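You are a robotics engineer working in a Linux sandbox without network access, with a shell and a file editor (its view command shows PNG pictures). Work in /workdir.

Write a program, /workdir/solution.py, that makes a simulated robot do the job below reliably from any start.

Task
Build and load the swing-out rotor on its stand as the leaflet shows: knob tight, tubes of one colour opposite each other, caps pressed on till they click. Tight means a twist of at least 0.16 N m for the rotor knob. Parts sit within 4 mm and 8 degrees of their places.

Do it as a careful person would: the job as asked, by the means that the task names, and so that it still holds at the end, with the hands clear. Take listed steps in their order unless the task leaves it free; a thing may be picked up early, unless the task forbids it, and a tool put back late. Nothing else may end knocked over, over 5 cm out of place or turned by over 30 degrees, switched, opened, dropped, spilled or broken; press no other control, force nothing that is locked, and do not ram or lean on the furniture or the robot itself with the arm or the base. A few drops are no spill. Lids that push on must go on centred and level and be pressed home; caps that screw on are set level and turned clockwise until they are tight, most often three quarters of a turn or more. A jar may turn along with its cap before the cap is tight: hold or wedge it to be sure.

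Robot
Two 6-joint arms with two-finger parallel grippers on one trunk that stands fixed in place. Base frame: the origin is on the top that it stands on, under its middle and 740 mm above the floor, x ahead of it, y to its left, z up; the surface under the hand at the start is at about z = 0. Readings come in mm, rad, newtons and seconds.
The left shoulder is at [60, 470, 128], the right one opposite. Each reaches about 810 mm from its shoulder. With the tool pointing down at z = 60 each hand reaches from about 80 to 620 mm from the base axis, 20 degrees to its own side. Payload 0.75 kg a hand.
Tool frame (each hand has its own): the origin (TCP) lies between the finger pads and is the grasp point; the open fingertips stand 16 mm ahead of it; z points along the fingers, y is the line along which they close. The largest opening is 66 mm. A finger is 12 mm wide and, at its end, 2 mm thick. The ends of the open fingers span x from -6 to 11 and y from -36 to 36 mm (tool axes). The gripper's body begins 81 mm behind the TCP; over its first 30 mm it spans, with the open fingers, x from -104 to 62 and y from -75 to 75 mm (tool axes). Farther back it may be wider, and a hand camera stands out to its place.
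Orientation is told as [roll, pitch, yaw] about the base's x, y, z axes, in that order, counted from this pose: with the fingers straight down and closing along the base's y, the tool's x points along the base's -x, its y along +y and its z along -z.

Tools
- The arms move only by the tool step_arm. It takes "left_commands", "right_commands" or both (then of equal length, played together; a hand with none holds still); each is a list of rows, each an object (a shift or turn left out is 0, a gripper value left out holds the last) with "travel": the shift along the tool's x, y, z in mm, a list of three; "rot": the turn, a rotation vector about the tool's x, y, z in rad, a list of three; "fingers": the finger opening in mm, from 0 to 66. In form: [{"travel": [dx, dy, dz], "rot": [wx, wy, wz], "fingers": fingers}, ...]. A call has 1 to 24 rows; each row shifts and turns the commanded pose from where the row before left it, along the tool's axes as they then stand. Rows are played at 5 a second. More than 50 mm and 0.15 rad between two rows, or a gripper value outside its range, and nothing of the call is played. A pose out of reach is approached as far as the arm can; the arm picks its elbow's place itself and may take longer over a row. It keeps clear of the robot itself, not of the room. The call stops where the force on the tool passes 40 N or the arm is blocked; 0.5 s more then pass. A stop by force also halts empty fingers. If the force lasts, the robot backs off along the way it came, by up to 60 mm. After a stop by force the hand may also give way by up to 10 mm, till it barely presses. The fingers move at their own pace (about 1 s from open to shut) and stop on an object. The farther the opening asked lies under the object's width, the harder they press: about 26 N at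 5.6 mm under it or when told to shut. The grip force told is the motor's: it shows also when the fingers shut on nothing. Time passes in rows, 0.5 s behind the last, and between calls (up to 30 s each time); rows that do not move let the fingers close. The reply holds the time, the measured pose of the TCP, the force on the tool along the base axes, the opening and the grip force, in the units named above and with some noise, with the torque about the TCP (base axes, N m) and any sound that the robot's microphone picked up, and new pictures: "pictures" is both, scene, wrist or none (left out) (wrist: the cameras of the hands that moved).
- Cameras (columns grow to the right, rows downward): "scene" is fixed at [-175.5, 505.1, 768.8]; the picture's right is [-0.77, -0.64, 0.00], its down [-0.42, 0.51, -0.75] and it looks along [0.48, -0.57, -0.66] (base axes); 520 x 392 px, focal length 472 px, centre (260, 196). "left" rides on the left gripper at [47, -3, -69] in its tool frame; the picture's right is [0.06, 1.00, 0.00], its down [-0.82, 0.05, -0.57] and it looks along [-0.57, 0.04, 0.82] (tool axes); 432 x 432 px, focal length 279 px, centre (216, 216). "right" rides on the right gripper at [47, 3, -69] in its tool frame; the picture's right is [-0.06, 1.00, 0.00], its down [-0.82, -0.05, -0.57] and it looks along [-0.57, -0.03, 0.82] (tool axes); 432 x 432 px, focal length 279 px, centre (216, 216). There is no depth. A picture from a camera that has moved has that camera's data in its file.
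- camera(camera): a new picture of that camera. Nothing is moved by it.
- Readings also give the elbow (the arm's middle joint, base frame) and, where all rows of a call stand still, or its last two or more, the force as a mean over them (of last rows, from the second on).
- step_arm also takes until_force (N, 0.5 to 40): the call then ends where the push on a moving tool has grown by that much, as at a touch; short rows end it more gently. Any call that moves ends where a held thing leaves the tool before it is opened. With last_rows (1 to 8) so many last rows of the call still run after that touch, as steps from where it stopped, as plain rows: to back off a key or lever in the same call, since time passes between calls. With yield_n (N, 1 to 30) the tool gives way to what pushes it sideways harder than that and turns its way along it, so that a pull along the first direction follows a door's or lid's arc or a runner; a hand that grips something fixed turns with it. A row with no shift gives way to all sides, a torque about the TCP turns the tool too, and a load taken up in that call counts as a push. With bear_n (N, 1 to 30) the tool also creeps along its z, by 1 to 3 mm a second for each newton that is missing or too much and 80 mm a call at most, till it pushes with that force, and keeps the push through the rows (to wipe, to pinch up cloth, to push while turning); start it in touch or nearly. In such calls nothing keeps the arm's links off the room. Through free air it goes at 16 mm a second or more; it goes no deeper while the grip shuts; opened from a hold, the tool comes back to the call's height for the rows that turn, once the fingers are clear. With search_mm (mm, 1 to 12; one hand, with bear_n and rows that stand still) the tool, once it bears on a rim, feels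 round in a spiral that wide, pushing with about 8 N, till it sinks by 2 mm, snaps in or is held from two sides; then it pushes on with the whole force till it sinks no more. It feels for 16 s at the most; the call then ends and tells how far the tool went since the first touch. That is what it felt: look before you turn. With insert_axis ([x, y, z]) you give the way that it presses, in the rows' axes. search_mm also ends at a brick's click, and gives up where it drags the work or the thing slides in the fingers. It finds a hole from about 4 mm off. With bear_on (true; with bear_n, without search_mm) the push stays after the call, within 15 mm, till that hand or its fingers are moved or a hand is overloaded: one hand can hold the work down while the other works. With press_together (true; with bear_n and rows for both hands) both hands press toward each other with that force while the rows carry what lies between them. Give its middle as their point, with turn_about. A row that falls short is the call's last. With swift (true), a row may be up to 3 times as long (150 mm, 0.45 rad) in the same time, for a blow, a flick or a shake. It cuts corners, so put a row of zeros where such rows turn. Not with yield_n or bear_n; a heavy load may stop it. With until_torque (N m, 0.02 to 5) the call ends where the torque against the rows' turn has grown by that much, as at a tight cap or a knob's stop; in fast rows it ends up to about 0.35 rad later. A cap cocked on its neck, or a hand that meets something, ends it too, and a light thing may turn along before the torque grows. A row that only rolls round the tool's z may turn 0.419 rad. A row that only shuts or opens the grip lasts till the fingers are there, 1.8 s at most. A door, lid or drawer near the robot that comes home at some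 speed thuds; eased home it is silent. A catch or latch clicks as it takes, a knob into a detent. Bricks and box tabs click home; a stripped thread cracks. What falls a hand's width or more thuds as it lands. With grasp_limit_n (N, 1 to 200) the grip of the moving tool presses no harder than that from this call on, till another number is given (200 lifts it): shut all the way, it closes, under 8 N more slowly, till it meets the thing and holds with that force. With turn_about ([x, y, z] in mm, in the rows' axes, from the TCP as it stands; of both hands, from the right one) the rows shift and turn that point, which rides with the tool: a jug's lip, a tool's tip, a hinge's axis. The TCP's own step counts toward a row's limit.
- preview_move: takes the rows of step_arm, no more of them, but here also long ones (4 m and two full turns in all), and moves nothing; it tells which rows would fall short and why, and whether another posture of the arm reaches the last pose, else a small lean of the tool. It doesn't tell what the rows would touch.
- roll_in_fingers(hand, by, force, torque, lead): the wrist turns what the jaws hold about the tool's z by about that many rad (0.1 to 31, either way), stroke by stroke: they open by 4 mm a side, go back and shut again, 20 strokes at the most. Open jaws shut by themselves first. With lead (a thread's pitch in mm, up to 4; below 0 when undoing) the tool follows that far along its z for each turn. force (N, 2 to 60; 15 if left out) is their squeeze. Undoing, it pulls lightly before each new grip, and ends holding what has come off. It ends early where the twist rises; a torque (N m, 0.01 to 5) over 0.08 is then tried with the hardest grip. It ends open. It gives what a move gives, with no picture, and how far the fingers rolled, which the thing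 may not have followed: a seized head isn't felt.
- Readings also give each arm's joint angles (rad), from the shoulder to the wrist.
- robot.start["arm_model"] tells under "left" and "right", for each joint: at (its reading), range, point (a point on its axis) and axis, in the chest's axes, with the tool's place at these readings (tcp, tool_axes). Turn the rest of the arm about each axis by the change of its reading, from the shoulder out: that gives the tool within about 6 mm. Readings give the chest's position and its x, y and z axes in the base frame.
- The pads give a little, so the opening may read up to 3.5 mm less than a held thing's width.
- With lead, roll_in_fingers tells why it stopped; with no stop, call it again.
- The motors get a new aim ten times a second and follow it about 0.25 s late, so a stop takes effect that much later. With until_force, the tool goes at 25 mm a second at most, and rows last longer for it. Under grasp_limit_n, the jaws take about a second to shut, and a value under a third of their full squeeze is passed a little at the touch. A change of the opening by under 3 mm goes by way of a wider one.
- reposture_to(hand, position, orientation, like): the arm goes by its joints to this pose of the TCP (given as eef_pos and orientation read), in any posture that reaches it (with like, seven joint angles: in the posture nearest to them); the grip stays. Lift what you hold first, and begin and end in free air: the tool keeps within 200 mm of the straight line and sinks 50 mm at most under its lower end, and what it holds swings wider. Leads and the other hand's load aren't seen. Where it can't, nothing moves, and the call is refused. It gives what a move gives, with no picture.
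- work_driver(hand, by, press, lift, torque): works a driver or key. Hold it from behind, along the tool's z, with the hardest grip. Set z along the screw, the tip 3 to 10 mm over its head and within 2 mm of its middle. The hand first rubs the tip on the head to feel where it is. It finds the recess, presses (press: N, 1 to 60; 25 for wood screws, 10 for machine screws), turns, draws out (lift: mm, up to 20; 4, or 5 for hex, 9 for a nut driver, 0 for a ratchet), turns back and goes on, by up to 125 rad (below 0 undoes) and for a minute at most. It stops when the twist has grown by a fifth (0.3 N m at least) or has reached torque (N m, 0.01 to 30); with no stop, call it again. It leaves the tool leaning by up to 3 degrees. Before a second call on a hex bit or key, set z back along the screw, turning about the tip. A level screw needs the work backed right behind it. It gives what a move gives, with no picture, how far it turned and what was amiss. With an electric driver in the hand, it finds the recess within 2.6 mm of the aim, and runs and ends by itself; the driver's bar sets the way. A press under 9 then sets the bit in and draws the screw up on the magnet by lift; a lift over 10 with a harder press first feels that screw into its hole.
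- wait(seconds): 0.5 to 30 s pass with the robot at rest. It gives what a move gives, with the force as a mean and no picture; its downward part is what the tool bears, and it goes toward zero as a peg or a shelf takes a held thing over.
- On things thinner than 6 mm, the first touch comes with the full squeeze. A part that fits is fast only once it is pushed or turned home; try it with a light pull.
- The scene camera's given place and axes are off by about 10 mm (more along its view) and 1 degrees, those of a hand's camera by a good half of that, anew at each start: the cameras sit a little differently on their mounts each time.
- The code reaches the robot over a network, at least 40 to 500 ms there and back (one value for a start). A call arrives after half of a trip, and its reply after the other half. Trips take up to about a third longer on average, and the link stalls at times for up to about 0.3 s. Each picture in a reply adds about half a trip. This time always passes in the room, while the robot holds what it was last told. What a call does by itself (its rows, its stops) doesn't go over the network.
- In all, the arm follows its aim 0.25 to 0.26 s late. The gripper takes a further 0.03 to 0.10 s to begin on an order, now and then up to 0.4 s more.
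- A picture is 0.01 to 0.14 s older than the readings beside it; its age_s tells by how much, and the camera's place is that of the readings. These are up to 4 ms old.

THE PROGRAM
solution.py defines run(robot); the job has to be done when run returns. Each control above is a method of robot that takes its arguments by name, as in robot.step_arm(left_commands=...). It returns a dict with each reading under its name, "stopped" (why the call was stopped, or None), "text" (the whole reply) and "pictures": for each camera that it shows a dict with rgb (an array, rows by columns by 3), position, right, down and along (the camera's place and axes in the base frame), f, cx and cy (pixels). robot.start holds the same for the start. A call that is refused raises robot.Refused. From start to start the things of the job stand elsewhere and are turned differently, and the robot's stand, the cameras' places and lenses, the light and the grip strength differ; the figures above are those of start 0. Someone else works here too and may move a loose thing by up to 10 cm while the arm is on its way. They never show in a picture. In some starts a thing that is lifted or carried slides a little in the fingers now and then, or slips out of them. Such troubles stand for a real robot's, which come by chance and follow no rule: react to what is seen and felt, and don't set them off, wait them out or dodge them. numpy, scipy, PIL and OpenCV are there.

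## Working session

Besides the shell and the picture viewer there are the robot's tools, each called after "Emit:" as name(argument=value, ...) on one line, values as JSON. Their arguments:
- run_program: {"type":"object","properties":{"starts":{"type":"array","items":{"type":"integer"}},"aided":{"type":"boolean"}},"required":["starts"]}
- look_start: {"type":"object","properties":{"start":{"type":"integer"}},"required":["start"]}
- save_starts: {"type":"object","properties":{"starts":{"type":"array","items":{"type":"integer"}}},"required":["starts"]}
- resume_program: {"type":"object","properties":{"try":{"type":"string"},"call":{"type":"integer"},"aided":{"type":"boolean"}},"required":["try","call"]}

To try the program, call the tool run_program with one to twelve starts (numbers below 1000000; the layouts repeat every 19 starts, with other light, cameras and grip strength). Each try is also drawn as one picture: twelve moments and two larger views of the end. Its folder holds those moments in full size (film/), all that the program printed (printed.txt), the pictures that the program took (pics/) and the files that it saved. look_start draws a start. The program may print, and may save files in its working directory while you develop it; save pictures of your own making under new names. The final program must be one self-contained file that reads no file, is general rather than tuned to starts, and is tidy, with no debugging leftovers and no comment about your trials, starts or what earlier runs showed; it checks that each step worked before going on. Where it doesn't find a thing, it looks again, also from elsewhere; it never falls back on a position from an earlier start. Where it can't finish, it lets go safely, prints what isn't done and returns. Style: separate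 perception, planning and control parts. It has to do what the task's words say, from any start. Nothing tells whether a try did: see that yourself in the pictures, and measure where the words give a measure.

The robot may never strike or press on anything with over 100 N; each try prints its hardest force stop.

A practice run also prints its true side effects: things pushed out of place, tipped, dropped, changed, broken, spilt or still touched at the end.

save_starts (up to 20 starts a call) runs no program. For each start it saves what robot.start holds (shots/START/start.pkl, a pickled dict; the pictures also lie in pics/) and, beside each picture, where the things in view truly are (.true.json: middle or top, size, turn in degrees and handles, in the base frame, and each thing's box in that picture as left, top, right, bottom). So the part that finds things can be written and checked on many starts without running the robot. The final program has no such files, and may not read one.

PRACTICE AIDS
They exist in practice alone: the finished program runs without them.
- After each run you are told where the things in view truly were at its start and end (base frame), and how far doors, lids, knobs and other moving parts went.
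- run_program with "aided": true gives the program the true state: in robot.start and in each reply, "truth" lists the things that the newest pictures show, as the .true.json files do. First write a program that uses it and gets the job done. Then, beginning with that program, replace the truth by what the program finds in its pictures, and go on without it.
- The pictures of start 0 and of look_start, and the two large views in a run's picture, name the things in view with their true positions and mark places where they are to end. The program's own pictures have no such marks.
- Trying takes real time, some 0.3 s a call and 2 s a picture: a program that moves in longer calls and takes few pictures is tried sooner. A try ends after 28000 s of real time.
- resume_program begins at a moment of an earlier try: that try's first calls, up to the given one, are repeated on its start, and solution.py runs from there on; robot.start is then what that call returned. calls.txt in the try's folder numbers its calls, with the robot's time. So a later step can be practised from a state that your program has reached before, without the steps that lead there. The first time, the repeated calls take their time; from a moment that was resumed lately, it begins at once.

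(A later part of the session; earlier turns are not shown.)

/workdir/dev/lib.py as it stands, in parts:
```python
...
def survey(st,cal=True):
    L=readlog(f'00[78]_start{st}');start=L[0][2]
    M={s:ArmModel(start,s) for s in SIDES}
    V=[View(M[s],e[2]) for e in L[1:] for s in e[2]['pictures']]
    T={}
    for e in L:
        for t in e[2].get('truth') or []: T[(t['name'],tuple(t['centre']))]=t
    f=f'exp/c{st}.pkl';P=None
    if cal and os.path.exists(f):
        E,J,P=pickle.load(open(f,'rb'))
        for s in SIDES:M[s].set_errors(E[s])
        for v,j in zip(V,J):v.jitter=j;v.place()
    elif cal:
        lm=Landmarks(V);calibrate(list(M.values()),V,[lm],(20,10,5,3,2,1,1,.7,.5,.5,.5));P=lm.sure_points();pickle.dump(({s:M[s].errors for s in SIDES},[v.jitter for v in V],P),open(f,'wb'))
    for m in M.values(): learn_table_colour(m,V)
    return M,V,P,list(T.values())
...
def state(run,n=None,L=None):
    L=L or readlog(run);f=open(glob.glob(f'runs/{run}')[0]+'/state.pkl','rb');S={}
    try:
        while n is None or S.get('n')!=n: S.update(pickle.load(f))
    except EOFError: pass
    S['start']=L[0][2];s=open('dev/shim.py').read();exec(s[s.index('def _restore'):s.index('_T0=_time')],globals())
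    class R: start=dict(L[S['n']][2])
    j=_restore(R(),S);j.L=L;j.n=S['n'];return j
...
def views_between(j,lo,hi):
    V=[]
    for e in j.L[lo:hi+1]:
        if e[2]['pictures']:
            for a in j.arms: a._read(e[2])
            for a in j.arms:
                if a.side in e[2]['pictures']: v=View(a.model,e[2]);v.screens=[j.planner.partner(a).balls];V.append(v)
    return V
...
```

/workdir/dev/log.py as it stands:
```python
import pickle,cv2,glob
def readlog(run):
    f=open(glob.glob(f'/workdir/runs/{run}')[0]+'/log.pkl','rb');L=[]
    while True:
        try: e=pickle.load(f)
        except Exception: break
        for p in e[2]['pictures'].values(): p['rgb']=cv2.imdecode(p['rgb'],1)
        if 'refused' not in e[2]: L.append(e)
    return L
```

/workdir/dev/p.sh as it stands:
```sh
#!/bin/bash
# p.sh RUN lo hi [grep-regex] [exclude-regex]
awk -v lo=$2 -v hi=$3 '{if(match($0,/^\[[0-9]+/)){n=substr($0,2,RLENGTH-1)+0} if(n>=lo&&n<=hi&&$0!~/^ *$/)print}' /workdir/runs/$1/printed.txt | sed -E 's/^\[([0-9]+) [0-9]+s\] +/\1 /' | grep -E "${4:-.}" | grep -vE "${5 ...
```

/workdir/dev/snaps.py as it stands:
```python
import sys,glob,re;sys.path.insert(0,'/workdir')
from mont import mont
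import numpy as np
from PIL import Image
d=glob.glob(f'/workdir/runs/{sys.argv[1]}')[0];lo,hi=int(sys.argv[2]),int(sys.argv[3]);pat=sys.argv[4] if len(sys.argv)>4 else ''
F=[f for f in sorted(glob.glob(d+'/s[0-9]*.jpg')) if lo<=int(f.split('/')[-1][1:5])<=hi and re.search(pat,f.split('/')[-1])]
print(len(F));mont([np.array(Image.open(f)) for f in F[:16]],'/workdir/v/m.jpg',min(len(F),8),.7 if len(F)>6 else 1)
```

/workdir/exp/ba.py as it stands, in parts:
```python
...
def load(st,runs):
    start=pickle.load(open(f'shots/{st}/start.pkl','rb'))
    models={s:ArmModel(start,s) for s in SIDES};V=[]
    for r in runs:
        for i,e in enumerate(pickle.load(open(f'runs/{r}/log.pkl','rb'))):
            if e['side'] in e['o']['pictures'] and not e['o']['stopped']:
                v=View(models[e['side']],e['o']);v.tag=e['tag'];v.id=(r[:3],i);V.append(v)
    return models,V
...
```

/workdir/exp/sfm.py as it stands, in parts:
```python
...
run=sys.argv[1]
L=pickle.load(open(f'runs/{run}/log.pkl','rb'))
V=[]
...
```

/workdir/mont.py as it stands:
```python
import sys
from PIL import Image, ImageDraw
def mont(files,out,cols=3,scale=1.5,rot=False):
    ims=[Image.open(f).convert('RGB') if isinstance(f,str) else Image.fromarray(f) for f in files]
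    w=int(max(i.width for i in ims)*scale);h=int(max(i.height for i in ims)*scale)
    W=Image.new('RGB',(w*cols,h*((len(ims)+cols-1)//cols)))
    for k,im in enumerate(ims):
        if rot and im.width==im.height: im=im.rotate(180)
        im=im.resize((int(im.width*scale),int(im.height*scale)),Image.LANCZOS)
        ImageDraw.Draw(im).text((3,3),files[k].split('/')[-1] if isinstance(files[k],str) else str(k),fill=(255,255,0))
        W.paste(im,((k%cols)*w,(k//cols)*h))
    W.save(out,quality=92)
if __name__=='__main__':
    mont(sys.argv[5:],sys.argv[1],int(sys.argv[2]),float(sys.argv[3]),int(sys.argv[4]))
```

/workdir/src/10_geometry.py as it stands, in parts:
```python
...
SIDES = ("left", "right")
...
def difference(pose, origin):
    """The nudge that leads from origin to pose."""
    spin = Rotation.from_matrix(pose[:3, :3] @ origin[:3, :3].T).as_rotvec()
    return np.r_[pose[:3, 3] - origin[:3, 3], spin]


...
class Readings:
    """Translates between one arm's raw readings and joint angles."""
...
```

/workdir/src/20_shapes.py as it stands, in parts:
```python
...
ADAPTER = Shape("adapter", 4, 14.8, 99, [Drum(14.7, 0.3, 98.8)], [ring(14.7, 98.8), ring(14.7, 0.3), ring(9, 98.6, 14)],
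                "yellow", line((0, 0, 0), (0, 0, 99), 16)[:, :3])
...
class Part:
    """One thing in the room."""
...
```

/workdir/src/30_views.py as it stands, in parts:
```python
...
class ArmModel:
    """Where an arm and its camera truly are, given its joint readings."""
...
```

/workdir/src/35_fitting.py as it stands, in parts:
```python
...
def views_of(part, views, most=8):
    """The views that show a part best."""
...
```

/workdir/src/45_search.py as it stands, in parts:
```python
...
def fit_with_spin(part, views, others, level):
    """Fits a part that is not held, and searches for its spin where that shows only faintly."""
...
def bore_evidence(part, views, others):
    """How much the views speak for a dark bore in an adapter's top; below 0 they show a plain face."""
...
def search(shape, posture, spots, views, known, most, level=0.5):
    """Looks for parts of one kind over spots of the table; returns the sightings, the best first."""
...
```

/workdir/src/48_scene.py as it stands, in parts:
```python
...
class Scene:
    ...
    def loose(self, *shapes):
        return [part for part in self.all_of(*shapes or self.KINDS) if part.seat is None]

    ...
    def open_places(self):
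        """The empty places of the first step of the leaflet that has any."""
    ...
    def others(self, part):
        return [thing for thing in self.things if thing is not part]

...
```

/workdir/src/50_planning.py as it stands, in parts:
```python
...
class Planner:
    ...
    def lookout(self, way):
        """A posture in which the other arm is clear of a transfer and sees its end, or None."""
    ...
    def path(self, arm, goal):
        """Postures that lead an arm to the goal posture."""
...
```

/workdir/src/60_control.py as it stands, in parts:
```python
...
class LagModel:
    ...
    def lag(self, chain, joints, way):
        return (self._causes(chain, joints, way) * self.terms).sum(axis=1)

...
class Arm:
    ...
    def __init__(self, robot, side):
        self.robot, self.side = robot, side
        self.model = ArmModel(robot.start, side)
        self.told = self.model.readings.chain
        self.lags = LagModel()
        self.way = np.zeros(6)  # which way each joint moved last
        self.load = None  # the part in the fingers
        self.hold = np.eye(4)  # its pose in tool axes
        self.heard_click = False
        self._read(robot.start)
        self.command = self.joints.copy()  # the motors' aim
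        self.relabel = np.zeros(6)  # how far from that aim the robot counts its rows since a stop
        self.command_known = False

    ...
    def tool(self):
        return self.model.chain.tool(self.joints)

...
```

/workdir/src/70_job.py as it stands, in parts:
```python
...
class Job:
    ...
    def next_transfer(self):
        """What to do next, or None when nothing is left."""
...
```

```bash
cd /workdir; cat > dev/sum2.py <<'EOF'
import sys,glob,re
for d in sorted(glob.glob(f'/workdir/runs/{sys.argv[1]}')):
    out=[];n='';seen=set()
    for l in open(d+'/printed.txt'):
        l=l.rstrip();m=re.match(r'\[(\d+) \d+s\] (.*)',l)
        if m:
            n,t=m.groups()
            if t.startswith('TAKE'):
                z=float(t.split()[-1][:-1]);ln=int(re.search(r'lean (\d+)',t).group(1));out.append(t.split()[1][:2]+('/' if ln>20 else '')+('*' if z<19.5 or abs(z-22)<.01 else ''))
            elif t.startswith('NB drop'): out.append('DROP')
            elif t.startswith('NB') and t not in seen: seen.add(t);out.append(f'[{n} {t[3:]}]')
            elif t.startswith('missing'): out.append('m')
            elif re.match(r' ?(BLOCKED|no way)',t): out.append(t.strip()[0])
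        elif '!!' in l:
            if re.search('force|blocked|reach',l): out.append('<'+re.sub(r'stopped in row \d+ |step_arm |[\[\]\'"]','',l.strip()[3:])[:50]+'>')
        elif l.strip() and not('slipped' in l and out[-1]=='DROP'): out.append(f'{{{n} {l[:150].replace("Trouble: ","").replace("the ","")[:70 if "CRASH" not in l else 200]}}}')
    print(d.split('start')[-1],' '.join(out),'\n')
EOF
python dev/sum2.py '019*' | cut -c1-1800; dmesg 2>/dev/null | tail -3
```

```text
57 [79 PHANTOM cap [  87. -346.   27.]] [79 PHANTOM cap [ 227. -441.   26.]] [79 PHANTOM cap [ 247. -540.   27.]] bu* ca* DROP [193 PHANTOM cap [ 247. -540.   26.]] kn* {198 knob is not where it was} [276 PHANTOM cap [  87. -346.   28.]] [276 PHANTOM cap [ 227. -440.   27.]] kn* ro co kn bu DROP <414 right hand out of reach, approached as far as > m [505 ok buc[230,-121,19]t90] [505 PHANTOM cap [ 227. -441.   27.]] bu/* bu DROP <542 right hand out of reach, approached as far as > [616 ok buc[430,-133,19]t90] bu DROP bu bu bu {785 GIVE UP bucket cannot be taken to its place} {785 Not done: 1 x bucket not in place; 4 x adapter not in place; 2 x blue } {785 real 2490 cpu 526} 

58 [79 PHANTOM cap [ 540. -439.   27.]] [79 PHANTOM cap [  47. -312.   28.]] ad* bu* DROP <117 the right upper arm leant on something, up to > {110 right arm was stopped: stopped in row 3 (right hand): arm was blocked } bu* ro co kn bu bu bu bu ad ad n DROP <456 right hand out of reach, approached as far as > [535 ok ada[400,-398,14]t90] ad/* ad/* ad/ ad DROP [697 PHANTOM cap [ 519. -350.   26.]] ad DROP [788 ok ada[401,-171,14]t90] ad/ {792 adapter is not where it was} [869 PHANTOM cap [ 540. -438.   27.]] ad/ {873 adapter is not where it was} ad/ {955 adapter is not where it was} ad/* {1036 adapter is not where it was} ad/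 {1118 adapter is not where it was} [1196 PHANTOM cap [  46. -312.   28.]] ad/ {1200 adapter is not where it was} ad/ {1282 adapter is not where it was} ad/ B B B {1414 adapter has turned too far in fingers} [1492 ok ada[366,-305,50]t180] [1492 PHANTOM cap [ 540. -439.   26.]] ad/* {1512 adapter did not stay where it was put} [1590 ok ada[178,-219,14]t90] ad/* ad re bl {1672 fingers did not get round blue tube} bl bl {1788 fingers did not get round blue tube} bl re DROP <1914 the right upper arm leant on something, up to> {1909 Not done: 1 x red tube not in place; 4 x cap not in place} {1909 real 3295 cpu 468} 

59 [79 PHANTOM cap [ 447. -239.   27.]] [79 PHANTOM cap [ 251. -327.   26.]] [79 PHANTOM cap [ 284. -541.   27.]] ad* bu* kn* co* DROP <152 right hand out of reach, approached as far as > co* ro DROP [341 PHANTOM cap [ 447. -238.   27.]] ro DROP <353 left hand out of reach, approached as far as t> ro co kn bu DROP bu bu bu bu ad ad DROP <772 right hand out of reach, approached as far as > [848 ok ada[461,-185,50]t25] [848 PHANTOM cap [ 251. -327.   27.]] [848 PHANTOM cap [ 284. -542.   27.]] ad/ DROP [938 ok ada[456,-185,51]t19] ad {945 fingers did not get round adapter} <946 right hand out of reach, approached as far as > [1026 ok ada[457,-185,51]t20] ad ad ad re bl bl re DROP <1189 right hand out of reach, approached as far as> [1268 MISS red[230,61,9]t88] [1268 PHANTOM red tube [301. -75. 278.]] re {1272 red tube is not where it was} [1350 PHANTOM red tube [301. -74. 277.]] re {1354 red tube is not where it was} [1431 PHANTOM red tube [302. -74. 277.]] [1431 PHANTOM cap [ 284. -542.   26.]] re {1436 red tube is not where it was} [1515 PHANTOM red tube [301. -73. 277.]] re {1519 red tube is not where it was} [1596 PHANTOM red tube [302. -71. 278.]] re {1600 red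 tube is not where it was} [1677 PHANTOM red tube [303. -73. 276.]] [1677 PHANTOM cap [ 284. -541.   26.]] re {1681 red tube is not where it was} [1758 PHANTOM red tube [303. -74. 276.]] re {1767 fingers missed red tube} [1848 PHANTOM red tube [304. -73. 276.]] re* {1853 red tube is not where it was} [1932 PHANTOM red tube [306. -71. 275.]] re {1936 red tube is not where it was} {1936 Not done: 1 x red tube not in place; 4 x cap not in place} {1936 real 3415 cpu 512} 

60 [79 PHANTOM cap [ 398. -496.   26.]] [79 PHANTOM cap [ 551. -422.   27.]] [79 PHANTOM cap [ 211. -430.   26.]] ad* ad* bu* ro DROP [230 PHANTOM cap [ 399. -495.   27.]] co DROP [323 ok col[452,-49,15]t90] [323 PHANTOM cap [ 399. -496.   26.]] [323 PHANTOM cap [ 551. -422.   26.]] co/ {347 a pose is out of left arm's reach} <349 right hand out of reach, approached as far as > <392 (right hand): the force on the tool passed its> {347 right arm was stopped: stopped in row 4 (right hand): force on tool pa} <394 reposture_to stopped (right hand): the arm was> co/* co {498 fingers did not get round collar} co {585 fingers did not get round collar} [665 ok col[88,169,6]t180] [665 PHANTOM cap [ 399. -495.   26.]] co <671 right hand out of reach, approached as far as > <672 right hand out of reach, approached as far as > {672 fingers did not get round collar} <674 right hand out of reach, approached as far as > m m m [781 ok red[319,127,16]t96] [781 MISS blu[292,47,17]t96] [781 ok red[319,82,16]t95] [781 ok blu[283,7,16]t95] [781 PHANTOM cap [ 551. -423.   26.]] [781 PHANTOM cap [ 211. -430.   27.]] [781 PHANTOM blue tube [291.  43.   9.]] co DROP <797 right hand out of reach, approached as far as > [873 ok col[290,-65,6]t180] [873 ok blu[286,12,16]t95] [873 PHANTOM blue tube [291.  44.   9.]] bu* co kn bu bu DROP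 <1010 right hand out of reach, approached as far as> [1086 ok col[398,-140,120]t180] [1086 ok ada[211,-206,14]t90] [1086 ok buc[308,-291,19]t90] [1086 PHANTOM cap [ 398. -495.   26.]] bu/* {1090 a pose is out of right arm's reach} [1171 PHANTOM blue tube [291.  45.   9.]] bu/* bu bu bu/ {1247 bucket is not where it was} [1324 ok col[397,-140,120]t180] [1324 ok buc[66,-143,19]t90] bu/ ad DROP <1365 right hand out of reach, approached as far as> [1441 ok ada[391,-264,

61 [79 ok buc[199,-181,19]t90] [79 PHANTOM cap [ 301. -570.   27.]] [79 PHANTOM cap [ 467. -395.   27.]] bu* ca* bu/* ro DROP co DROP [328 ok col[132,-61,6]t180] co kn bu bu bu bu ad DROP [608 ok col[297,-140,120]t180] [608 PHANTOM cap [ 300. -570.   27.]] ad ad ad DROP <672 right hand out of reach, approached as far as > <673 (right hand): the force on the tool passed its> {667 right arm was stopped: stopped in row 8 (right hand): force on tool pa} ad re bl bl DROP <840 right hand out of reach, approached as far as > [916 ok blu[193,-42,9]t88] bl/* bl/ re DROP [1052 ok red[283,-175,102]t89] re/* re/ ca ca ca ca DROP <1187 right hand out of reach, approached as far as> [1267 PHANTOM cap [ 453. -402.   27.]] ca DROP m [1373 PHANTOM cap [ 320. -524.   22.]] ca/* ca/ {1427 The rotor is built and loaded.} {1427 real 3030 cpu 511} 

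62 [79 PHANTOM cap [ 410. -484.   27.]] [79 PHANTOM cap [ 287. -226.   27.]] [79 PHANTOM cap [ 303. -530.   27.]] bu* DROP <91 right hand out of reach, approached as far as t> [170 ok buc[294,-14,19]t90] [170 PHANTOM cap [ 287. -226.   26.]] bu/* ro ca* co kn {269 fingers missed knob} [349 PHANTOM cap [ 288. -226.   26.]] [349 PHANTOM cap [ 303. -529.   27.]] kn bu bu bu bu ad ad ad ad re DROP re bl bl re ca DROP m <908 the right upper arm leant on something, up to > {903 right arm was stopped: stopped in row 2 (right hand): arm was blocked } <910 reposture_to the right upper arm leant on some> [986 PHANTOM cap [ 165. -332.   22.]] ca/ {993 fingers did not get round cap} [1073 PHANTOM cap [ 174. -336.   22.]] ca/* {1080 fingers did not get round cap} [1160 PHANTOM cap [ 164. -346.   22.]] ca/* {1167 fingers did not get round cap} [1248 PHANTOM cap [ 164. -347.   21.]] ca/* {1255 fingers did not get round cap} [1336 PHANTOM cap [ 287. -227.   26.]] [1336 PHANTOM cap [ 161. -347.   22.]] ca {1343 fingers did not get round cap} [1423 PHANTOM cap [ 161. -346.   22.]] ca {1430 fingers did not get round cap} [1510 PHANTOM cap [ 161. -346.   21.]] ca {1517 fingers did not get round cap} [1597 PHANTOM cap [ 287. -228.   26.]] ca/ {1604 fingers did not get round cap} [1685 PHANTOM cap [ 169. -350.   22.]] ca/* {1689 cap is not where it was} ca/ {1773 fingers did not get round cap} [1853 PHANTOM cap [ 178. -358.   22.]] ca/* ca/ {1882 fingers did not get round cap} [1962 PHANTOM cap [ 282. -330.   22.]] ca <1969 (right hand): the force on the tool passed it> {1966 right arm was stopped: stopped in row 6 (right hand): force on tool pa} {1966 Not done: 4 x cap not in place} {1966 real 3643 cpu 637} 

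63 [79 PHANTOM cap [ 484. -428.   27.]] [79 PHANTOM cap [ 353. -230.   27.]] [79 PHANTOM cap [ 164. -374.   27.]] bu* DROP <95 right hand out of reach, approached as far as t> <96 right hand out of reach, approached as far as t> [173 ok buc[300,-173,19]t90] [173 PHANTOM cap [ 351. -241.   27.]] bu* ca* DROP [282 PHANTOM cap [ 352. -242.   27.]] ca* bu/* ro DROP m m m m 

64 [79 MISS rot[431,236,19]t0] [79 MISS col[334,-6,6]t0] [79 MISS buc[142,-167,45]t0] [79 MISS ada[224,-232,50]t0] [79 MISS red[208,242,65]t2] [79 MISS buc[217,42,45]t0] [79 MISS ada[395,-244,50]t0] [79 MISS blu[250,169,65]t2] [79 MISS buc[271,-99,45]t0] [79 MISS ada[350,-164,50]t0] [79 MISS red[229,206,65]t2] [79 MISS buc[232,-169,45]t0] [79 MISS ada[318,-321,50]t0] [79 MISS blu[271,133,65]t2] [79 MISS kno[407,25,14]t0] [79 MISS cap[291,-463,28]t0] [79 MISS cap[215,-306,28]t0] [79 PHANTOM adapter [ 341. -164.   49.]] [79 PHANTOM adapter [ 386. -244.   49.]] [79 PHANTOM adapter [ 309. -321.   49.]] [79 PHANTOM adapter [ 215. -231.   49.]] [79 PHANTOM bucket [209.  43.  46.]] [79 PHANTOM bucket [ 223. -168.   45.]] [79 PHANTOM bucket [263. -98.  45.]] [79 PHANTOM bucket [ 133. -166.   45.]] [79 PHANTOM rotor [424. 237.  19.]] [79 PHANTOM blue tube [263. 134.  64.]] [79 PHANTOM blue tube [242. 171.  64.]] [79 PHANTOM red tube [221. 207.  64.]] [79 PHANTOM red tube [201. 244.  64.]] [79 PHANTOM collar [326.  -5.   6.]] [79 PHANTOM knob [399.  25.  13.]] [79 PHANTOM cap [ 206. -306.   27.]] [79 PHANTOM cap [ 281. -463.   27.]] [79 PHANTOM cap [ 371. -485.   27.]] [79 PHANTOM cap [ -21. -310.   27.]] ad* bu* kn* DROP [211 MISS buc[154,-52,45]t0] [211 MISS ada[415,-372,50]t0] [211 MISS kno[612,-431,19]t90] [211 PHANTOM adapter [ 406. -372.   49.]] [211 PHANTOM adapter [ 308. -321.   49.]] [211 PHANTOM bucket [146.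 -51.  45.]] [211 PHANTOM red tube [200. 244.  64.]] [211 PHANTOM collar [327.  -5.   6.]] [211 PHANTOM cap [ -20. -310.   28.]] [211 PHANTOM knob [ 601. -431.   18.]] co* ro co <258 right hand out of reach, approached as far as > <262 right hand out of reach, approached as far as > <263 right hand out of reach, approached as far as > {264 fingers did not get round c

65 [79 PHANTOM cap [ 298. -185.   27.]] [79 PHANTOM cap [ 403. -460.   28.]] bu* DROP <91 right hand out of reach, approached as far as t> m m m m m m m m [222 MISS buc[324,-219,19]t90] [222 PHANTOM cap [ 298. -184.   27.]] ca* DROP <237 the right upper arm leant on something, up to > {232 right arm was stopped: stopped in row 17 (right hand): arm was blocked} [315 ok buc[336,-224,19]t90] [315 PHANTOM cap [ 403. -460.   27.]] [315 PHANTOM cap [ 300. -185.   27.]] ca* bu/* co* {375 collar cannot be set down there} [455 ok buc[522,-454,19]t90] [455 PHANTOM cap [ 126. -152.   27.]] ro co DROP [569 ok col[374,38,6]t180] co kn <594 left hand out of reach, approached as far as t> n {594 row 1 steps farther than a row can; nothing moved} {594 row 6 steps farther than a row can; nothing moved} {594 row 6 steps farther than a row can; nothing moved} {594 row 6 steps farther than a row can; nothing moved} {594 row 7 steps farther than a row can; nothing moved} {594 row 8 steps farther than a row can; nothing moved} {594 row 8 steps farther than a row can; nothing moved} {594 row 7 steps farther than a row can; nothing moved} {594 row 7 steps farther than a row can; nothing moved} {594 row 6 steps farther than a row can; nothing moved} {594 row 7 steps farther than a row can; nothing moved} {594 row 6 steps farther than a row can; nothing moved} {594 Not done: 1 x knob not in place; 4 x bucket not in place; 4 x adapter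 } {594 real 2487 cpu 560} 

66 [79 ok ada[175,-354,14]t90] [79 PHANTOM cap [ 452. -416.   27.]] [79 PHANTOM cap [ 195. -210.   27.]] [79 PHANTOM cap [  97. -205.   28.]] bu* bu* kn* ro co kn bu DROP [332 ok buc[451,53,19]t90] [332 PHANTOM cap [  97. -204.   28.]] bu/* {342 bucket slipped out of fingers} [422 ok buc[393,165,19]t90] bu/* bu bu bu DROP [581 ok buc[314,-269,19]t90] [581 PHANTOM cap [ 452. -417.   27.]] [581 PHANTOM cap [ 194. -210.   27.]] bu/* bu bu ad/ ad ad ad bl re re bl ca ca ca ca {978 The rotor is built and loaded.} {978 real 2375 cpu 412} 
```

```bash
cd /workdir && export OMP_NUM_THREADS=1; cat > /tmp/a.py <<'EOF'
exec(open('/workdir/dev/lib.py').read())
run='019_start65';L=readlog(run)
for n in (586,590,593,594):
    j=state(run,n,L);a,b=j.arms;A,B=a.balls,b.balls;D=cdist(A.centres,B.centres)-A.radii[:,None]-B.radii;i=np.unravel_index(D.argmin(),D.shape)
    print(n,D.min().round(),i,a.tool[:3,3],b.tool[:3,3],a.joints,a.command,a.relabel,b.joints)
print(len(L[594][1]['left_commands']),L[594][2]['text'][-400:])
j=state(run,593,L);P=j.planner;w=P.next_transfer(j.scene.open_places());q=P.lookout(w);print(q,P.path(j.arms[0],q))
EOF
python /tmp/a.py; grep -h '!!' runs/01[689]*/printed.txt | grep -o 'row [0-9]*: [^;]*' | sed 's/row [0-9]*: //' | sort | uniq -c | sort -rn | head; sed -n 595,620p runs/019_start65/calls.txt | head -3
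```

```text
586 2.0 (np.int64(38), np.int64(49)) [199.49 -63.72 222.35] [300.33 -88.16 133.65] [-1.53  0.45  1.13  0.65  1.29 -1.14] [-1.57  0.38  1.3   0.68  1.   -1.04] [0. 0. 0. 0. 0. 0.] [ 1.08  0.25  1.58 -0.18  1.19  0.89]
590 -15.0 (np.int64(38), np.int64(43)) [199.27 -63.77 221.99] [288.38 -91.74 192.94] [-1.53  0.45  1.13  0.65  1.29 -1.14] [-1.57  0.38  1.3   0.68  1.   -1.04] [0. 0. 0. 0. 0. 0.] [ 1.1   0.18  1.46 -0.18  1.37  0.89]
593 -14.0 (np.int64(38), np.int64(43)) [199.16 -63.87 221.79] [287.94 -91.46 195.32] [-1.53  0.45  1.13  0.65  1.29 -1.14] [-1.57  0.38  1.3   0.68  1.   -1.04] [0. 0. 0. 0. 0. 0.] [ 1.1   0.18  1.46 -0.18  1.38  0.89]
594 -25.0 (np.int64(38), np.int64(43)) [202.88 -78.95 245.02] [287.77 -91.52 195.75] [-1.53  0.55  0.89  0.64  1.42 -1.03] [-0.7   0.58  0.89 -0.75  1.41  1.58] [0. 0. 0. 0. 0. 0.] [ 1.1   0.18  1.46 -0.18  1.37  0.89]
22 : [0.04, -0.09, -0.06]
right_gripper_width: 65.8
right_finger_force: 0.2
right_joint angles: [1.101, 0.182, 0.0, 1.457, -0.178, 1.375, 0.887]
right_elbow: [113.9, -370.1, 414.7]
left joints allow a turn about the tool's z of: [0.0, 0.0]
chest position: [-0.0, 0.0, 128.1]
chest axes: [[1.0, 0.0, 0.0], [0.0, 1.0, 0.0], [0.0, 0.0, 1.0]]
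hardest press of base, trunk or arm so far: 65 N
stops so far: 1
[-0.66  0.49  1.   -0.76  1.54  1.36] [array([-1.62,  0.29,  1.15,  0.49,  1.53, -0.93]), array([-0.98,  0.01,  1.3 , -0.08,  1.65,  0.21]), array([-0.66,  0.49,  1.  , -0.76,  1.54,  1.36])]
     13 the arm would meet the robot's body
     11 the arm is stretched
     10 joint 5 at its end (1 is at the shoulder)
      3 joint 6 at its end (1 is at the shoulder)
      1 the arm would meet the other arm
      1 the arm can't take that pose from this posture
```

```bash
cd /workdir && export OMP_NUM_THREADS=1; cat > dev/lagscan.py <<'EOF'
exec(open('/workdir/dev/lib.py').read())
def scan(run):
    f=open(f'runs/{run}/log.pkl','rb');L=[]
    try:
        while 1: e=pickle.load(f);e[2]['pictures']={};L.append(e)
    except Exception: pass
    R={s:Readings(L[0][2],s) for s in SIDES};f=open(f'runs/{run}/state.pkl','rb');bad={s:False for s in SIDES};out=[];hp=''
    try:
        while 1:
            S=pickle.load(f);n=S['n'];r=L[n][2]
            for s,a in zip(SIDES,S['arms']):
                q=np.delete(r[s+'_joint angles'],2)*R[s].signs;d=q-a['v']['command'];b=np.abs(d).max()>.07
                if b!=bad[s]: out.append(f"{n}{s[0]}"+(str(d.round(2)).replace('  ',' ')+('' if a['v']['command_known'] else 'U') if b else 'ok'));bad[s]=b
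            m=re.search('hardest press[^:]*: (\d+)',r['text'])
            if m and m.group(1)!=hp: hp=m.group(1);out.append(f'{n}PRESS{hp}')
    except EOFError: pass
    print(run,' '.join(out)[:900])
for p in sys.argv[1:]:
    for d in sorted(glob.glob('runs/'+p)): scan(os.path.basename(d))
EOF
python dev/lagscan.py 019_start65 019_start58 019_start62 019_start64 '018*' 2>&1 | grep -v Warn
```

```text
  m=re.search('hardest press[^:]*: (\d+)',r['text'])
019_start65 89r[-0.51 0.22 -0.69 -0.01 0.49 -1.37] 94rok 232r[-0.15 0.09 0.2 -0.01 -0.25 1.37] 237PRESS65 239rok 489l[ 0.07 -0.16 0.27 0.04 -0.  -0.24]
019_start58 110r[-0.04 0.09 -0.11 0.  0.05 0.5 ] 117PRESS51 119rok 454r[-0.36 -0.4  0.48 0.12 0.08 -1.21] 459rok 790r[-0.05 0.  -0.01 -0.12 0.03 0.07] 794rok 871r[-0.06 0.  -0.02 -0.14 0.03 0.08] 875rok 953r[-0.05 0.01 -0.01 -0.1  0.03 0.05] 957rok 1034r[-0.05 0.  -0.01 -0.14 0.03 0.08] 1038rok 1116r[-0.05 0.01 -0.01 -0.12 0.04 0.06] 1120rok 1191r[-0.01 -0.03 0.07 0.01 -0.02 -0.02] 1193rok 1198r[-0.05 0.  -0.01 -0.13 0.03 0.07] 1202rok 1273r[-0.  -0.03 0.08 0.01 -0.02 -0.02] 1275rok 1280r[-0.04 0.  0.  0.06 0.02 -0.12] 1284rok 1355r[-0.01 -0.03 0.08 0.01 -0.03 -0.02] 1357rok 1362r[-0.04 0.01 0.  0.06 0.02 -0.11] 1370rok 1397r[-0.03 -0.08 0.  -0.08 -0.  -0.01] 1398rok 1667r[-0.01 -0.03 0.07 0.02 -0.02 -0.04] 1674rok 1675r[ 0.  -0.01 0.07 0.02 -0.03 -0.03] 1677rok 1748r[-0.01 -0.03 0.08 0.01 -0.03 -0.02] 1750rok 1783r[-0.  -0.06 0.13 0.01 -0.05 -0.01] 1793rok 1871r[-0.01 -0.03 0.08 0.01 -0.02 -0.04] 1
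019_start62 89r[-0.2  0.32 -0.83 -0.08 0.49 0.45] 94rok 813r[-0.19 -0.14 0.12 -0.  0.1  0.16] 908PRESS32 1854l[ 0.  -0.05 0.13 -0.01 -0.04 -0.01] 1875lok 1974rok
019_start64 131r[ 0.09 -0.02 -0.11 -0.02 0.13 0.12] 268rok 585r[ 0.45 -0.26 0.41 0.  -0.09 -0.56] 590PRESS76 592rok 751r[ 0.06 -0.04 0.08 -0.  -0.01 -0.67] 792rok 844r[ 0.01 0.03 0.1  0.  -0.09 0.64] 853rok 937l[-0.01 -0.  0.08 -0.  -0.02 0.01] 939lok 1064r[-0.27 -0.2  0.11 -0.  0.12 -0.26] 1071rok 1166l[-0.01 -0.01 0.08 -0.02 -0.03 -0. ] 1170lok 1194l[-0.01 -0.01 0.08 -0.01 -0.03 -0. ] 1196lok 1276l[-0.  -0.02 0.08 -0.01 -0.03 0. ] 1278lok 1329l[-0.  -0.03 0.11 -0.02 -0.03 -0.01] 1333lok 1353l[-0.01 -0.01 0.07 -0.02 -0.03 0.01] 1355lok 1547l[-0.  -0.01 0.07 -0.01 -0.03 -0. ] 1548lok 1600l[-0.  -0.02 0.08 -0.01 -0.01 -0.02] 1604lok
018_start38 336r[-0.  -0.02 0.07 -0.  -0.04 0. ] 339rok 405l[ 0.01 -0.02 0.08 0.01 -0.02 0.02] 414lok 620l[-0.  -0.03 0.09 0.  -0.03 -0. ] 623lok
018_start40 
018_start42 
018_start45 
018_start46 
018_start47 
018_start50 153l[ 0.  0.07 -0.01 -0.01 0.02 0.01] 154lok
018_start54 688r[ 0.09 -0.02 0.01 -0.02 0.03 0.08] 690rok 923r[ 0.08 -0.  0.02 0.  0.01 0.09] 929rok
018_start55 
018_start56 
```

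```bash
cd /workdir && export OMP_NUM_THREADS=1; W=160 dev/p.sh 019_start65 455 492 | head -30; W=160 dev/p.sh 019_start58 788 793;  W=160 dev/p.sh 019_start58 1355 1420 | head -50;  W=160 dev/p.sh 019_start58 1660 1675; python dev/snaps.py 019_start58 788 1420 'take|held' 
```

```text
455 gone collar (422.6 236.9 12.5) 0.33 470
455 STOCK [('adapter', 220, -200, 50, 0), ('adapter', 244, -286, 49, 0), ('adapter', 238, -408, 49, 0), ('adapter', 233, -486, 49, 0), ('bucket', 332, -297, 45,
455 NB ok buc[522,-454,19]t90
455 NB PHANTOM cap [ 403. -460.   27.]
455 NB PHANTOM cap [ 126. -152.   27.]
455 TAKE rotor (290.3 93.7 19.0) lean 0 right tilt 10 cost 1.72 to (298.9 -87.8 76.3)
459 refit (-0.4 -0.5 0.2 0.0 0.0 0.0) 0.82 209
462 at grasp (-0.2 0.5 1.0 0.2 0.0 0.3)
463 closed 39.90 25.30 (0.6 0.8 0.9 0.1 -0.2 0.3)
467 held (-0.4 -0.1 0.1 -0.1 -0.1 0.0) 0.79 311 39.90
467 seat stand (0.1 -0.1 0.1 -0.0 -0.0 -0.0) 0.81 104
468 moved 144.30 (-0.3 -0.3 -0.0 0.1 -0.2 -0.4) F [1.8, 0.8, -2.2]
469 moved 115.30 (-0.6 0.2 3.2 0.4 -0.1 -0.4) F [0.3, 0.6, -2.5]
470 moved 100.30 (-0.6 0.1 1.6 -0.0 -0.0 -0.1) F [-0.6, 0.1, -2.9]
471 moved 92.30 (0.4 -0.3 0.7 -0.0 -0.1 0.1) F [-0.2, 0.7, -2.8]
472 moved 76.30 (0.6 -0.2 0.5 -0.0 -0.0 0.3) F [-1.5, -0.7, -1.2]
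474 held (0.2 0.1 -0.4 -0.0 -0.0 -0.0) 0.78 310 39.90
479 seat stand (-0.1 0.4 0.0 0.0 -0.0 -0.0) 0.78 72
479 SETTLE rotor (0.2 -0.4 0.4) 0.09 0.79 451
479 TAKE collar (424.1 231.7 6.0) lean 0 left tilt 20 cost 2.20 to (299.1 -87.9 114.7)
483 refit (0.2 0.2 -0.0 0.0 -0.0 0.0) 0.88 61
486 at grasp (-0.2 -0.6 0.8 0.0 -0.1 -0.1)
487 closed 30.90 24.60 (-0.7 0.6 0.7 0.3 -0.1 0.0)
488 NB drop collar
  !! 489 step_arm ['heard: thud']
489 TROUBLE the collar slipped out of the fingers
Trouble: the collar slipped out of the fingers
788 gone adapter (348.9 -166.7 183.1) 0.40 521
788 seat rotor (0.2 -0.1 -0.2 0.0 0.0 -0.0) 0.76 1319
788 seat rotor (0.1 0.1 -0.1 -0.0 0.0 -0.0) 0.81 1255
788 seat bucket (0.1 -0.0 0.1 -0.0 -0.0 -0.2) 0.76 715
788 SETTLE adapter (0.1 -0.1 -1.2) 0.23 0.34 368
788 STOCK [('blue tube', 170, 135, 65, 2), ('blue tube', 189, 97, 65, 1), ('red tube', 152, 173, 64, 1), ('red tube', 134, 210, 65, 1), ('cap', 519, -350, 27, 0
788 NB ok ada[401,-171,14]t90
788 NB PHANTOM cap [ 540. -439.   27.]
788 NB PHANTOM cap [  47. -312.   28.]
788 route adapter 41.37 0
788 TAKE adapter (398.5 -169.2 14.5) lean 91 right tilt 40 cost 5.95 to (345.0 -160.2 23.7)
792 refit (-56.2 -80.2 0.2 146.2 -102.9 -0.1) 0.90 73
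Trouble: the adapter is not where it was
1360 seat rotor (0.0 0.1 0.1 -0.0 0.0 -0.1) 0.78 1315
1360 STOCK [('blue tube', 171, 135, 65, 2), ('blue tube', 189, 97, 65, 2), ('red tube', 152, 172, 65, 1), ('red tube', 134, 210, 65, 1), ('cap', 519, -350, 26, 
1360 NB ok ada[401,-171,14]t90
1360 NB PHANTOM cap [ 540. -439.   27.]
1360 NB PHANTOM cap [  46. -312.   28.]
1360 TAKE adapter (398.3 -169.1 14.2) lean 91 right tilt 60 cost 7.49 to (344.8 -160.1 23.7)
1364 refit (0.5 -0.3 -0.2 -0.3 0.2 -0.2) 0.77 63
1367 at grasp (-0.3 3.6 1.2 1.0 -0.3 0.7)
1368 closed 28.50 32.40 (-0.2 4.6 1.7 0.7 -0.4 0.8)
1373 held (0.3 -1.2 0.7 0.2 -1.3 -0.8) 0.50 76 28.50
1373 seat rotor (-0.3 0.3 0.0 -0.0 0.0 0.2) 0.76 56
1373 seat bucket (1.7 -2.2 0.0 -0.0 -0.0 -0.3) 0.58 44
1374 moved 122.70 (5.1 10.5 4.2 3.5 -2.2 0.1) F [-2.2, -4.7, -1.7]
1375 moved 114.70 (5.0 7.0 4.0 3.0 -1.5 -0.5) F [0.1, 1.5, 1.5]
1376 moved 130.70 (2.4 3.6 1.0 2.2 -0.7 -0.7) F [-0.3, -1.3, -3.3]
1377 moved 122.70 (1.4 2.4 0.8 1.6 -0.4 -0.9) F [0.5, 0.4, 1.2]
1378 moved 114.70 (0.6 3.4 1.1 1.0 -0.4 -0.1) F [0.7, 0.9, 2.3]
1379 moved 130.70 (-0.8 1.2 0.0 0.4 0.1 -0.1) F [-1.2, 0.2, -4.4]
1380 moved 122.70 (1.1 0.8 0.4 0.5 -0.2 -0.2) F [-0.1, 0.1, 2.3]
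1381 moved 114.70 (0.7 0.7 0.6 0.4 -0.0 -0.1) F [0.7, 1.7, 2.4]
1382 moved 99.70 (4.2 1.4 10.1 0.4 -1.7 0.3) F [-1.4, -0.4, 9.5]
1382 BLOCKED
1383 moved 130.70 (0.2 -1.6 -0.6 -0.1 -0.1 -0.2) F [0.1, 0.0, -3.3]
1386 held (1.5 -4.3 -1.4 0.7 0.7 -2.7) 0.61 98 28.50
1386 seat rotor (-0.4 0.1 0.0 0.0 -0.0 0.8) 0.74 55
1386 seat bucket (-2.0 2.1 0.0 -0.0 0.0 0.1) 0.62 39
1387 moved 122.80 (1.0 -0.6 0.5 -0.1 -0.3 -0.2) F [0.7, 0.0, 2.2]
1388 moved 114.80 (0.7 0.2 0.5 -0.0 -0.2 -0.1) F [1.2, 1.0, 2.8]
1389 moved 99.80 (3.9 2.5 9.3 0.6 -1.4 0.2) F [-2.7, -1.6, 8.6]
1389 BLOCKED
1390 moved 130.80 (-0.8 -0.5 -0.9 0.1 0.2 0.1) F [-0.2, -0.3, -3.3]
1393 held (0.0 -1.6 -0.1 0.2 0.1 -0.8) 0.68 95 28.50
1393 seat rotor (0.1 -0.2 0.0 0.0 -0.0 1.6) 0.74 56
1393 seat bucket (0.2 0.1 -0.0 0.0 0.0 0.2) 0.63 41
1394 moved 122.80 (0.7 1.1 0.4 0.3 0.1 -0.2) F [1.2, 5.2, 0.7]
1395 moved 114.80 (0.3 -0.2 0.7 0.1 -0.0 0.1) F [0.1, 0.3, 2.8]
1396 moved 99.80 (-0.9 3.7 2.1 0.2 -0.5 0.8) F [-1.0, 0.5, 4.6]
1397 moved 39.80 (24.5 7.3 45.0 2.8 -6.0 0.2) F [-2.1, -6.4, 32.8]
1397 BLOCKED
1398 moved 130.80 (-0.6 -0.7 -1.0 -0.3 -0.1 0.1) F [-0.5, -0.7, -4.1]
1401 held (8.5 -2.1 -31.5 0.3 20.6 -1.3) 0.43 104 26.10
1401 seat rotor (0.2 0.2 0.0 -0.0 -0.0 -0.7) 0.76 55
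1401 seat bucket (-0.6 -0.2 0.0 0.0 0.0 0.1) 0.65 39
1401 TROUBLE in hand the adapter has turned too far in the fingers
1407 held (-0.4 0.9 -0.7 -0.1 0.5 0.8) 0.38 109 26.20
1408 moved 16.00 (6.1 -1.2 6.1 1.4 -0.1 2.3) F [4.0, 1.6, -0.9]
1409 moved -1.50 (4.6 -0.8 3.0 1.0 -0.2 1.4) F [1.0, 1.5, 1.5]
1414 PUT (0.2 1.0 99.0 127.3 127.3 0.0) 0.78
Trouble: the adapter has turned too far in the fingers
1660 held (-2.3 0.1 1.4 0.0 -1.1 -0.0) 0.64 40 20.00
1665 seat rotor (-0.5 0.2 0.0 0.0 0.0 0.1) 0.75 189
1665 seat bucket (0.3 -1.6 -0.1 0.0 0.0 -0.4) 0.63 120
1665 seat adapter (-0.1 1.1 0.1 -0.0 -0.0 0.0) 0.60 81
1665 SETTLE red tube (-0.8 1.9 0.1) 0.46 0.79 71
1665 TAKE blue tube (170.2 134.7 65.0) lean 1 right tilt 30 cost 2.28 to (416.3 -87.7 29.9)
1669 refit (0.5 0.5 -0.1 0.7 -0.4 -0.0) 0.81 49
1672 at grasp (-3.2 -5.9 -5.9 -0.8 -0.1 0.2)
Trouble: the fingers did not get round the blue tube
13
```

View /workdir/v/m.jpg

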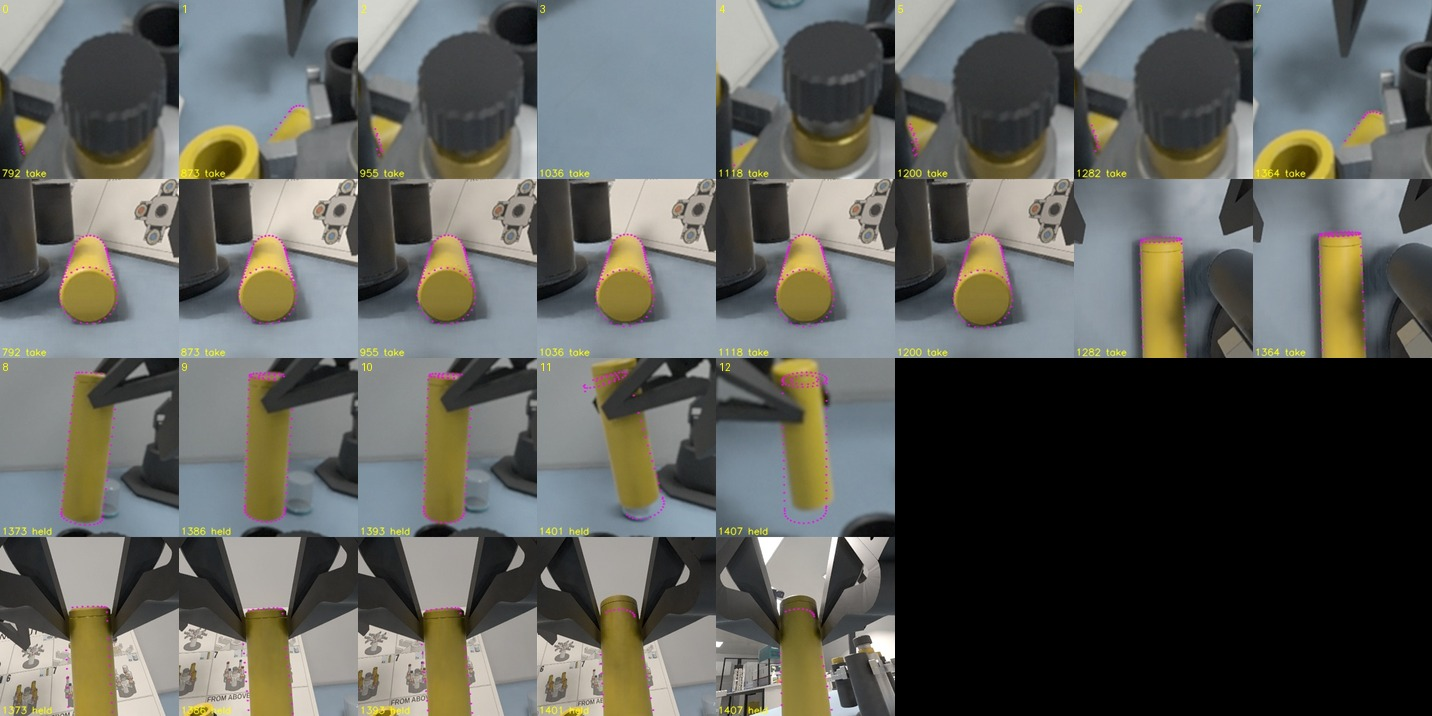

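```bash
cd /workdir && export OMP_NUM_THREADS=1; cat > /tmp/a.py <<'EOF'
exec(open('/workdir/dev/lib.py').read())
run='019_start58';L=readlog(run)
j=state(run,789,L);V=views_between(j,710,788);p=[p for p in j.scene.loose(ADAPTER) if p.posture=='lying'][0];O=j.scene.others(p);W=views_of(p,V);ims=[]
for pose in (p.pose,p.pose@ADAPTER.end_for_end):
    f=fit_with_spin(Part(ADAPTER,pose),W,O,.5);q=Part(ADAPTER,f.pose);print(f.support,f.evidence,[round(bore_evidence(q,[v],O),1) for v in W],bore_evidence(q,V,O))
for n in (400,700,1300,1600,1667,1669,1670,1671,1672,1783,1786,1787,1788):
    j=state(run,n,L);a=j.arms[1];print(n,a.joints,(1000*(a.joints-a.command)).round(),(1000*a.lags.lag(a.told,a.joints,a.way)).round(),difference(a.told.tool(a.joints),a.told.tool(a.command))[:3].round(),(1000*a.lags.terms[2]).round())
del L
for s in range(57,67):
    f=open(f'runs/019_start{s}/state.pkl','rb');S=pickle.load(f);print(s,*[(a['errors']/ArmModel.SPREAD).round(1) for a in S['arms']]) if s in(58,64) else 0
EOF
python /tmp/a.py; cat src/40_calibration.py | sed -n 95,165p
```

```text
0.8274593140874607 415 [0.0, 0.0, 0.0, 0.0, 0.0, 0.0, 0.0, 0.0] -4.18159456814222
0.8332222711178385 370 [0.0, 0.0, 0.0, 0.0, 0.0, 0.0, 0.0, 0.0] 0.0
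400 [ 1.45  0.13  1.7   0.13  1.37 -2.05] [-4. 26. -1. -1.  2.  5.] [-4.  5. -4. -6.  3. -4.] [  2.   0. -10.] [ 5. -8. -1. -6.]
700 [ 0.5   0.02  1.8  -0.04  1.31  1.48] [-5.  7.  1.  1.  4. -9.] [ -6.   6.  -1.   2.   4. -11.] [-0. -2. -3.] [ 4. -8. -1. -3.]
1300 [ 0.2  -0.13  1.48 -0.04  1.77 -0.03] [-31.  29.  -4.   5. -10. -48.] [-28.  33.  -9.   7.  -8. -47.] [ 9. -7. -8.] [ 1. -5. -1. -3.]
1600 [ 0.48 -0.06  1.91 -0.53  1.8  -1.07] [-25.  20.   8.  -9. -28. -48.] [-21.   6.  -6. -29.  16. -37.] [ 6. -6. -8.] [ 2. -7. -1. -2.]
1667 [ 1.36  0.45  1.19  0.14  0.99 -0.34] [ -8. -26.  70.  22. -20. -42.] [-11. -13.  24.  16.  -6. -39.] [ -1. -11. -11.] [ 2. -8. -0. 27.]
1669 [ 1.36  0.45  1.19  0.13  0.99 -0.33] [ -7. -26.  74.  13. -26. -35.] [-11. -13.  24.  16.  -6. -39.] [ -0. -11. -12.] [ 2. -8. -0. 27.]
1670 [ 1.36  0.45  1.19  0.13  0.99 -0.33] [ -7. -25.  73.  13. -19. -35.] [ -7. -13.  43.  16.  -6. -39.] [ -0. -12. -12.] [ 2. -8. -0. 27.]
1671 [ 1.36  0.53  1.17  0.11  0.93 -0.32] [ -5. -34.  94.  18. -26. -32.] [-11. -25.  60.  17. -17. -22.] [ -2. -15. -14.] [ 2. -7. -1. 43.]
1672 [ 1.37  0.59  1.14  0.1   0.91 -0.32] [ -6. -38. 100.  14. -30. -23.] [ -8. -31.  75.  16. -23. -23.] [ -1. -16. -13.] [ 3. -6. -1. 57.]
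1783 [ 1.5   0.58  0.89 -0.29  1.42  0.91] [ -3. -56. 133.   6. -53.  -8.] [ -9. -10.  43.   4.  -6. -20.] [ -1. -13. -12.] [ 3. -6. -1. 25.]
1786 [ 1.5   0.58  0.89 -0.29  1.42  0.91] [ -2. -55. 130.   6. -58.  -9.] [  1. -10.  24.   4.  -6.  -8.] [ -1. -11. -11.] [ 3. -6. -1. 25.]
1787 [ 1.46  0.61  0.99 -0.31  1.3   0.91] [  4. -47. 101.   6. -51.  -3.] [  3. -27.  60.   5. -23.  -5.] [-5. -9. -6.] [ 3. -7. -1. 42.]
1788 [ 1.45  0.65  1.   -0.31  1.27  0.91] [  3. -49. 124.   5. -53.  -5.] [  3. -38.  75.   5. -38.  -5.] [ -5. -13. -12.] [ 3. -6. -1. 56.]
58 [-0.   0.2 -0.5  0.1  0.6  0.  -0.1  0.8  0.7  0.4  0.2 -0.   1.9 -0.2 -0.7 -0.4 -0.2  0. ] [-0.8  0.4 -0.5  0.8  0.5  1.1  0.1 -0.8  0.9  0.2 -0.  -0.   0.3 -0.6 -0.5  0.4 -0.5  0.3]
64 [-0.8 -0.4  0.3  0.4  0.6 -0.7 -0.3  0.6  0.9  0.1  0.5 -0.  -0.8  0.6  0.3  0.1 -0.2 -0.2] [-0.9  0.1  0.4  0.5  1.1 -1.4  0.3 -0.6  1.4  0.3  0.  -0.  -0.3 -0.   1.1  1.   0.2 -0.3]

        matrix = (views.T @ views - coupling @ yielding @ coupling.T).toarray()
        return matrix, views.T @ miss.ravel() - coupling @ (yielding @ pull), follow

    def sure_points(self):
        good = np.bincount(self.point_of, norm(self.misses()[0]) < 0.8, len(self.points))
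        return self.points[good >= 3]


class Outlines:
    """Parts that stand on the table and that several pictures show."""

    def __init__(self, views, parts, others):
        self.views, self.parts, self.others = views, parts, others

    def normal_equations(self, tolerance):
        """Least-squares terms for the cameras' nudges, and a function that makes the parts follow."""
        size = 6 * len(self.views)
        matrix, gradient, followers = np.zeros((size, size)), np.zeros(size), []
        for part in self.parts:
            own = np.diag(1 / np.array([10, 10, 0.2, 1e-5, 1e-5, 0.1 if part.shape.period else 1e-5]) ** 2)
            pull, coupling = own[2] * part.foot[2], np.zeros((size, 6))
            for view in views_of(part, self.views, 14):
                match = match_outline(part.shape, part.pose, view, in_the_way(part, self.others, view), tolerance)
                rows = slice(6 * self.views.index(view), 6 * self.views.index(view) + 6)
                by_part = nudge_slopes(match.slopes, match.points - part.foot)
                by_view = -nudge_slopes(match.slopes, match.points - view.eye)
                own += by_part.T @ by_part
                pull -= by_part.T @ match.offsets
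                coupling[rows] = by_view.T @ by_part
                matrix[rows, rows] += by_view.T @ by_view
                gradient[rows] -= by_view.T @ match.offsets
            yielding = np.linalg.inv(own)
            matrix -= coupling @ yielding @ coupling.T
            gradient -= coupling @ yielding @ pull
            followers.append((part, yielding @ pull, yielding @ coupling.T))

        def follow(step):
            for part, drift, response in followers:
                part.pose = nudge(part.pose, -drift - response @ step)

        return matrix, gradient, follow


def calibrate(models, views, sources, tolerances):
    """Adjusts the arm models until all pictures agree about the landmarks and outlines."""
    size = len(ArmModel.SPREAD)
    shared = size * len(models)
    firmness = 1 / np.r_[np.tile(ArmModel.SPREAD, len(models)), np.tile(View.JITTER, len(views))] ** 2
    errors = np.concatenate([model.errors for model in models] + [view.jitter for view in views])
    for tolerance in tolerances:
        matrices, gradients, followers = zip(*[source.normal_equations(tolerance) for source in sources])
        effect = np.zeros((len(views), 6, len(models), size))
        for index, model in enumerate(models):
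            own = [view.model is model for view in views]
            effect[own, :, index] = model.camera_slopes(np.array([view.joints for view in views])[own])
        effect = np.hstack([effect.reshape(-1, shared), np.eye(6 * len(views))])
        step = -np.linalg.solve(effect.T @ sum(matrices) @ effect + np.diag(firmness),
                                effect.T @ sum(gradients) + firmness * errors)
        for follow in followers:
            follow(effect @ step)
        errors = errors + step
        for model, own_errors in zip(models, errors[:shared].reshape(-1, size)):
            model.set_errors(own_errors)
        for view, jitter in zip(views, errors[shared:].reshape(-1, 6)):
            view.jitter = jitter
            view.place()
```

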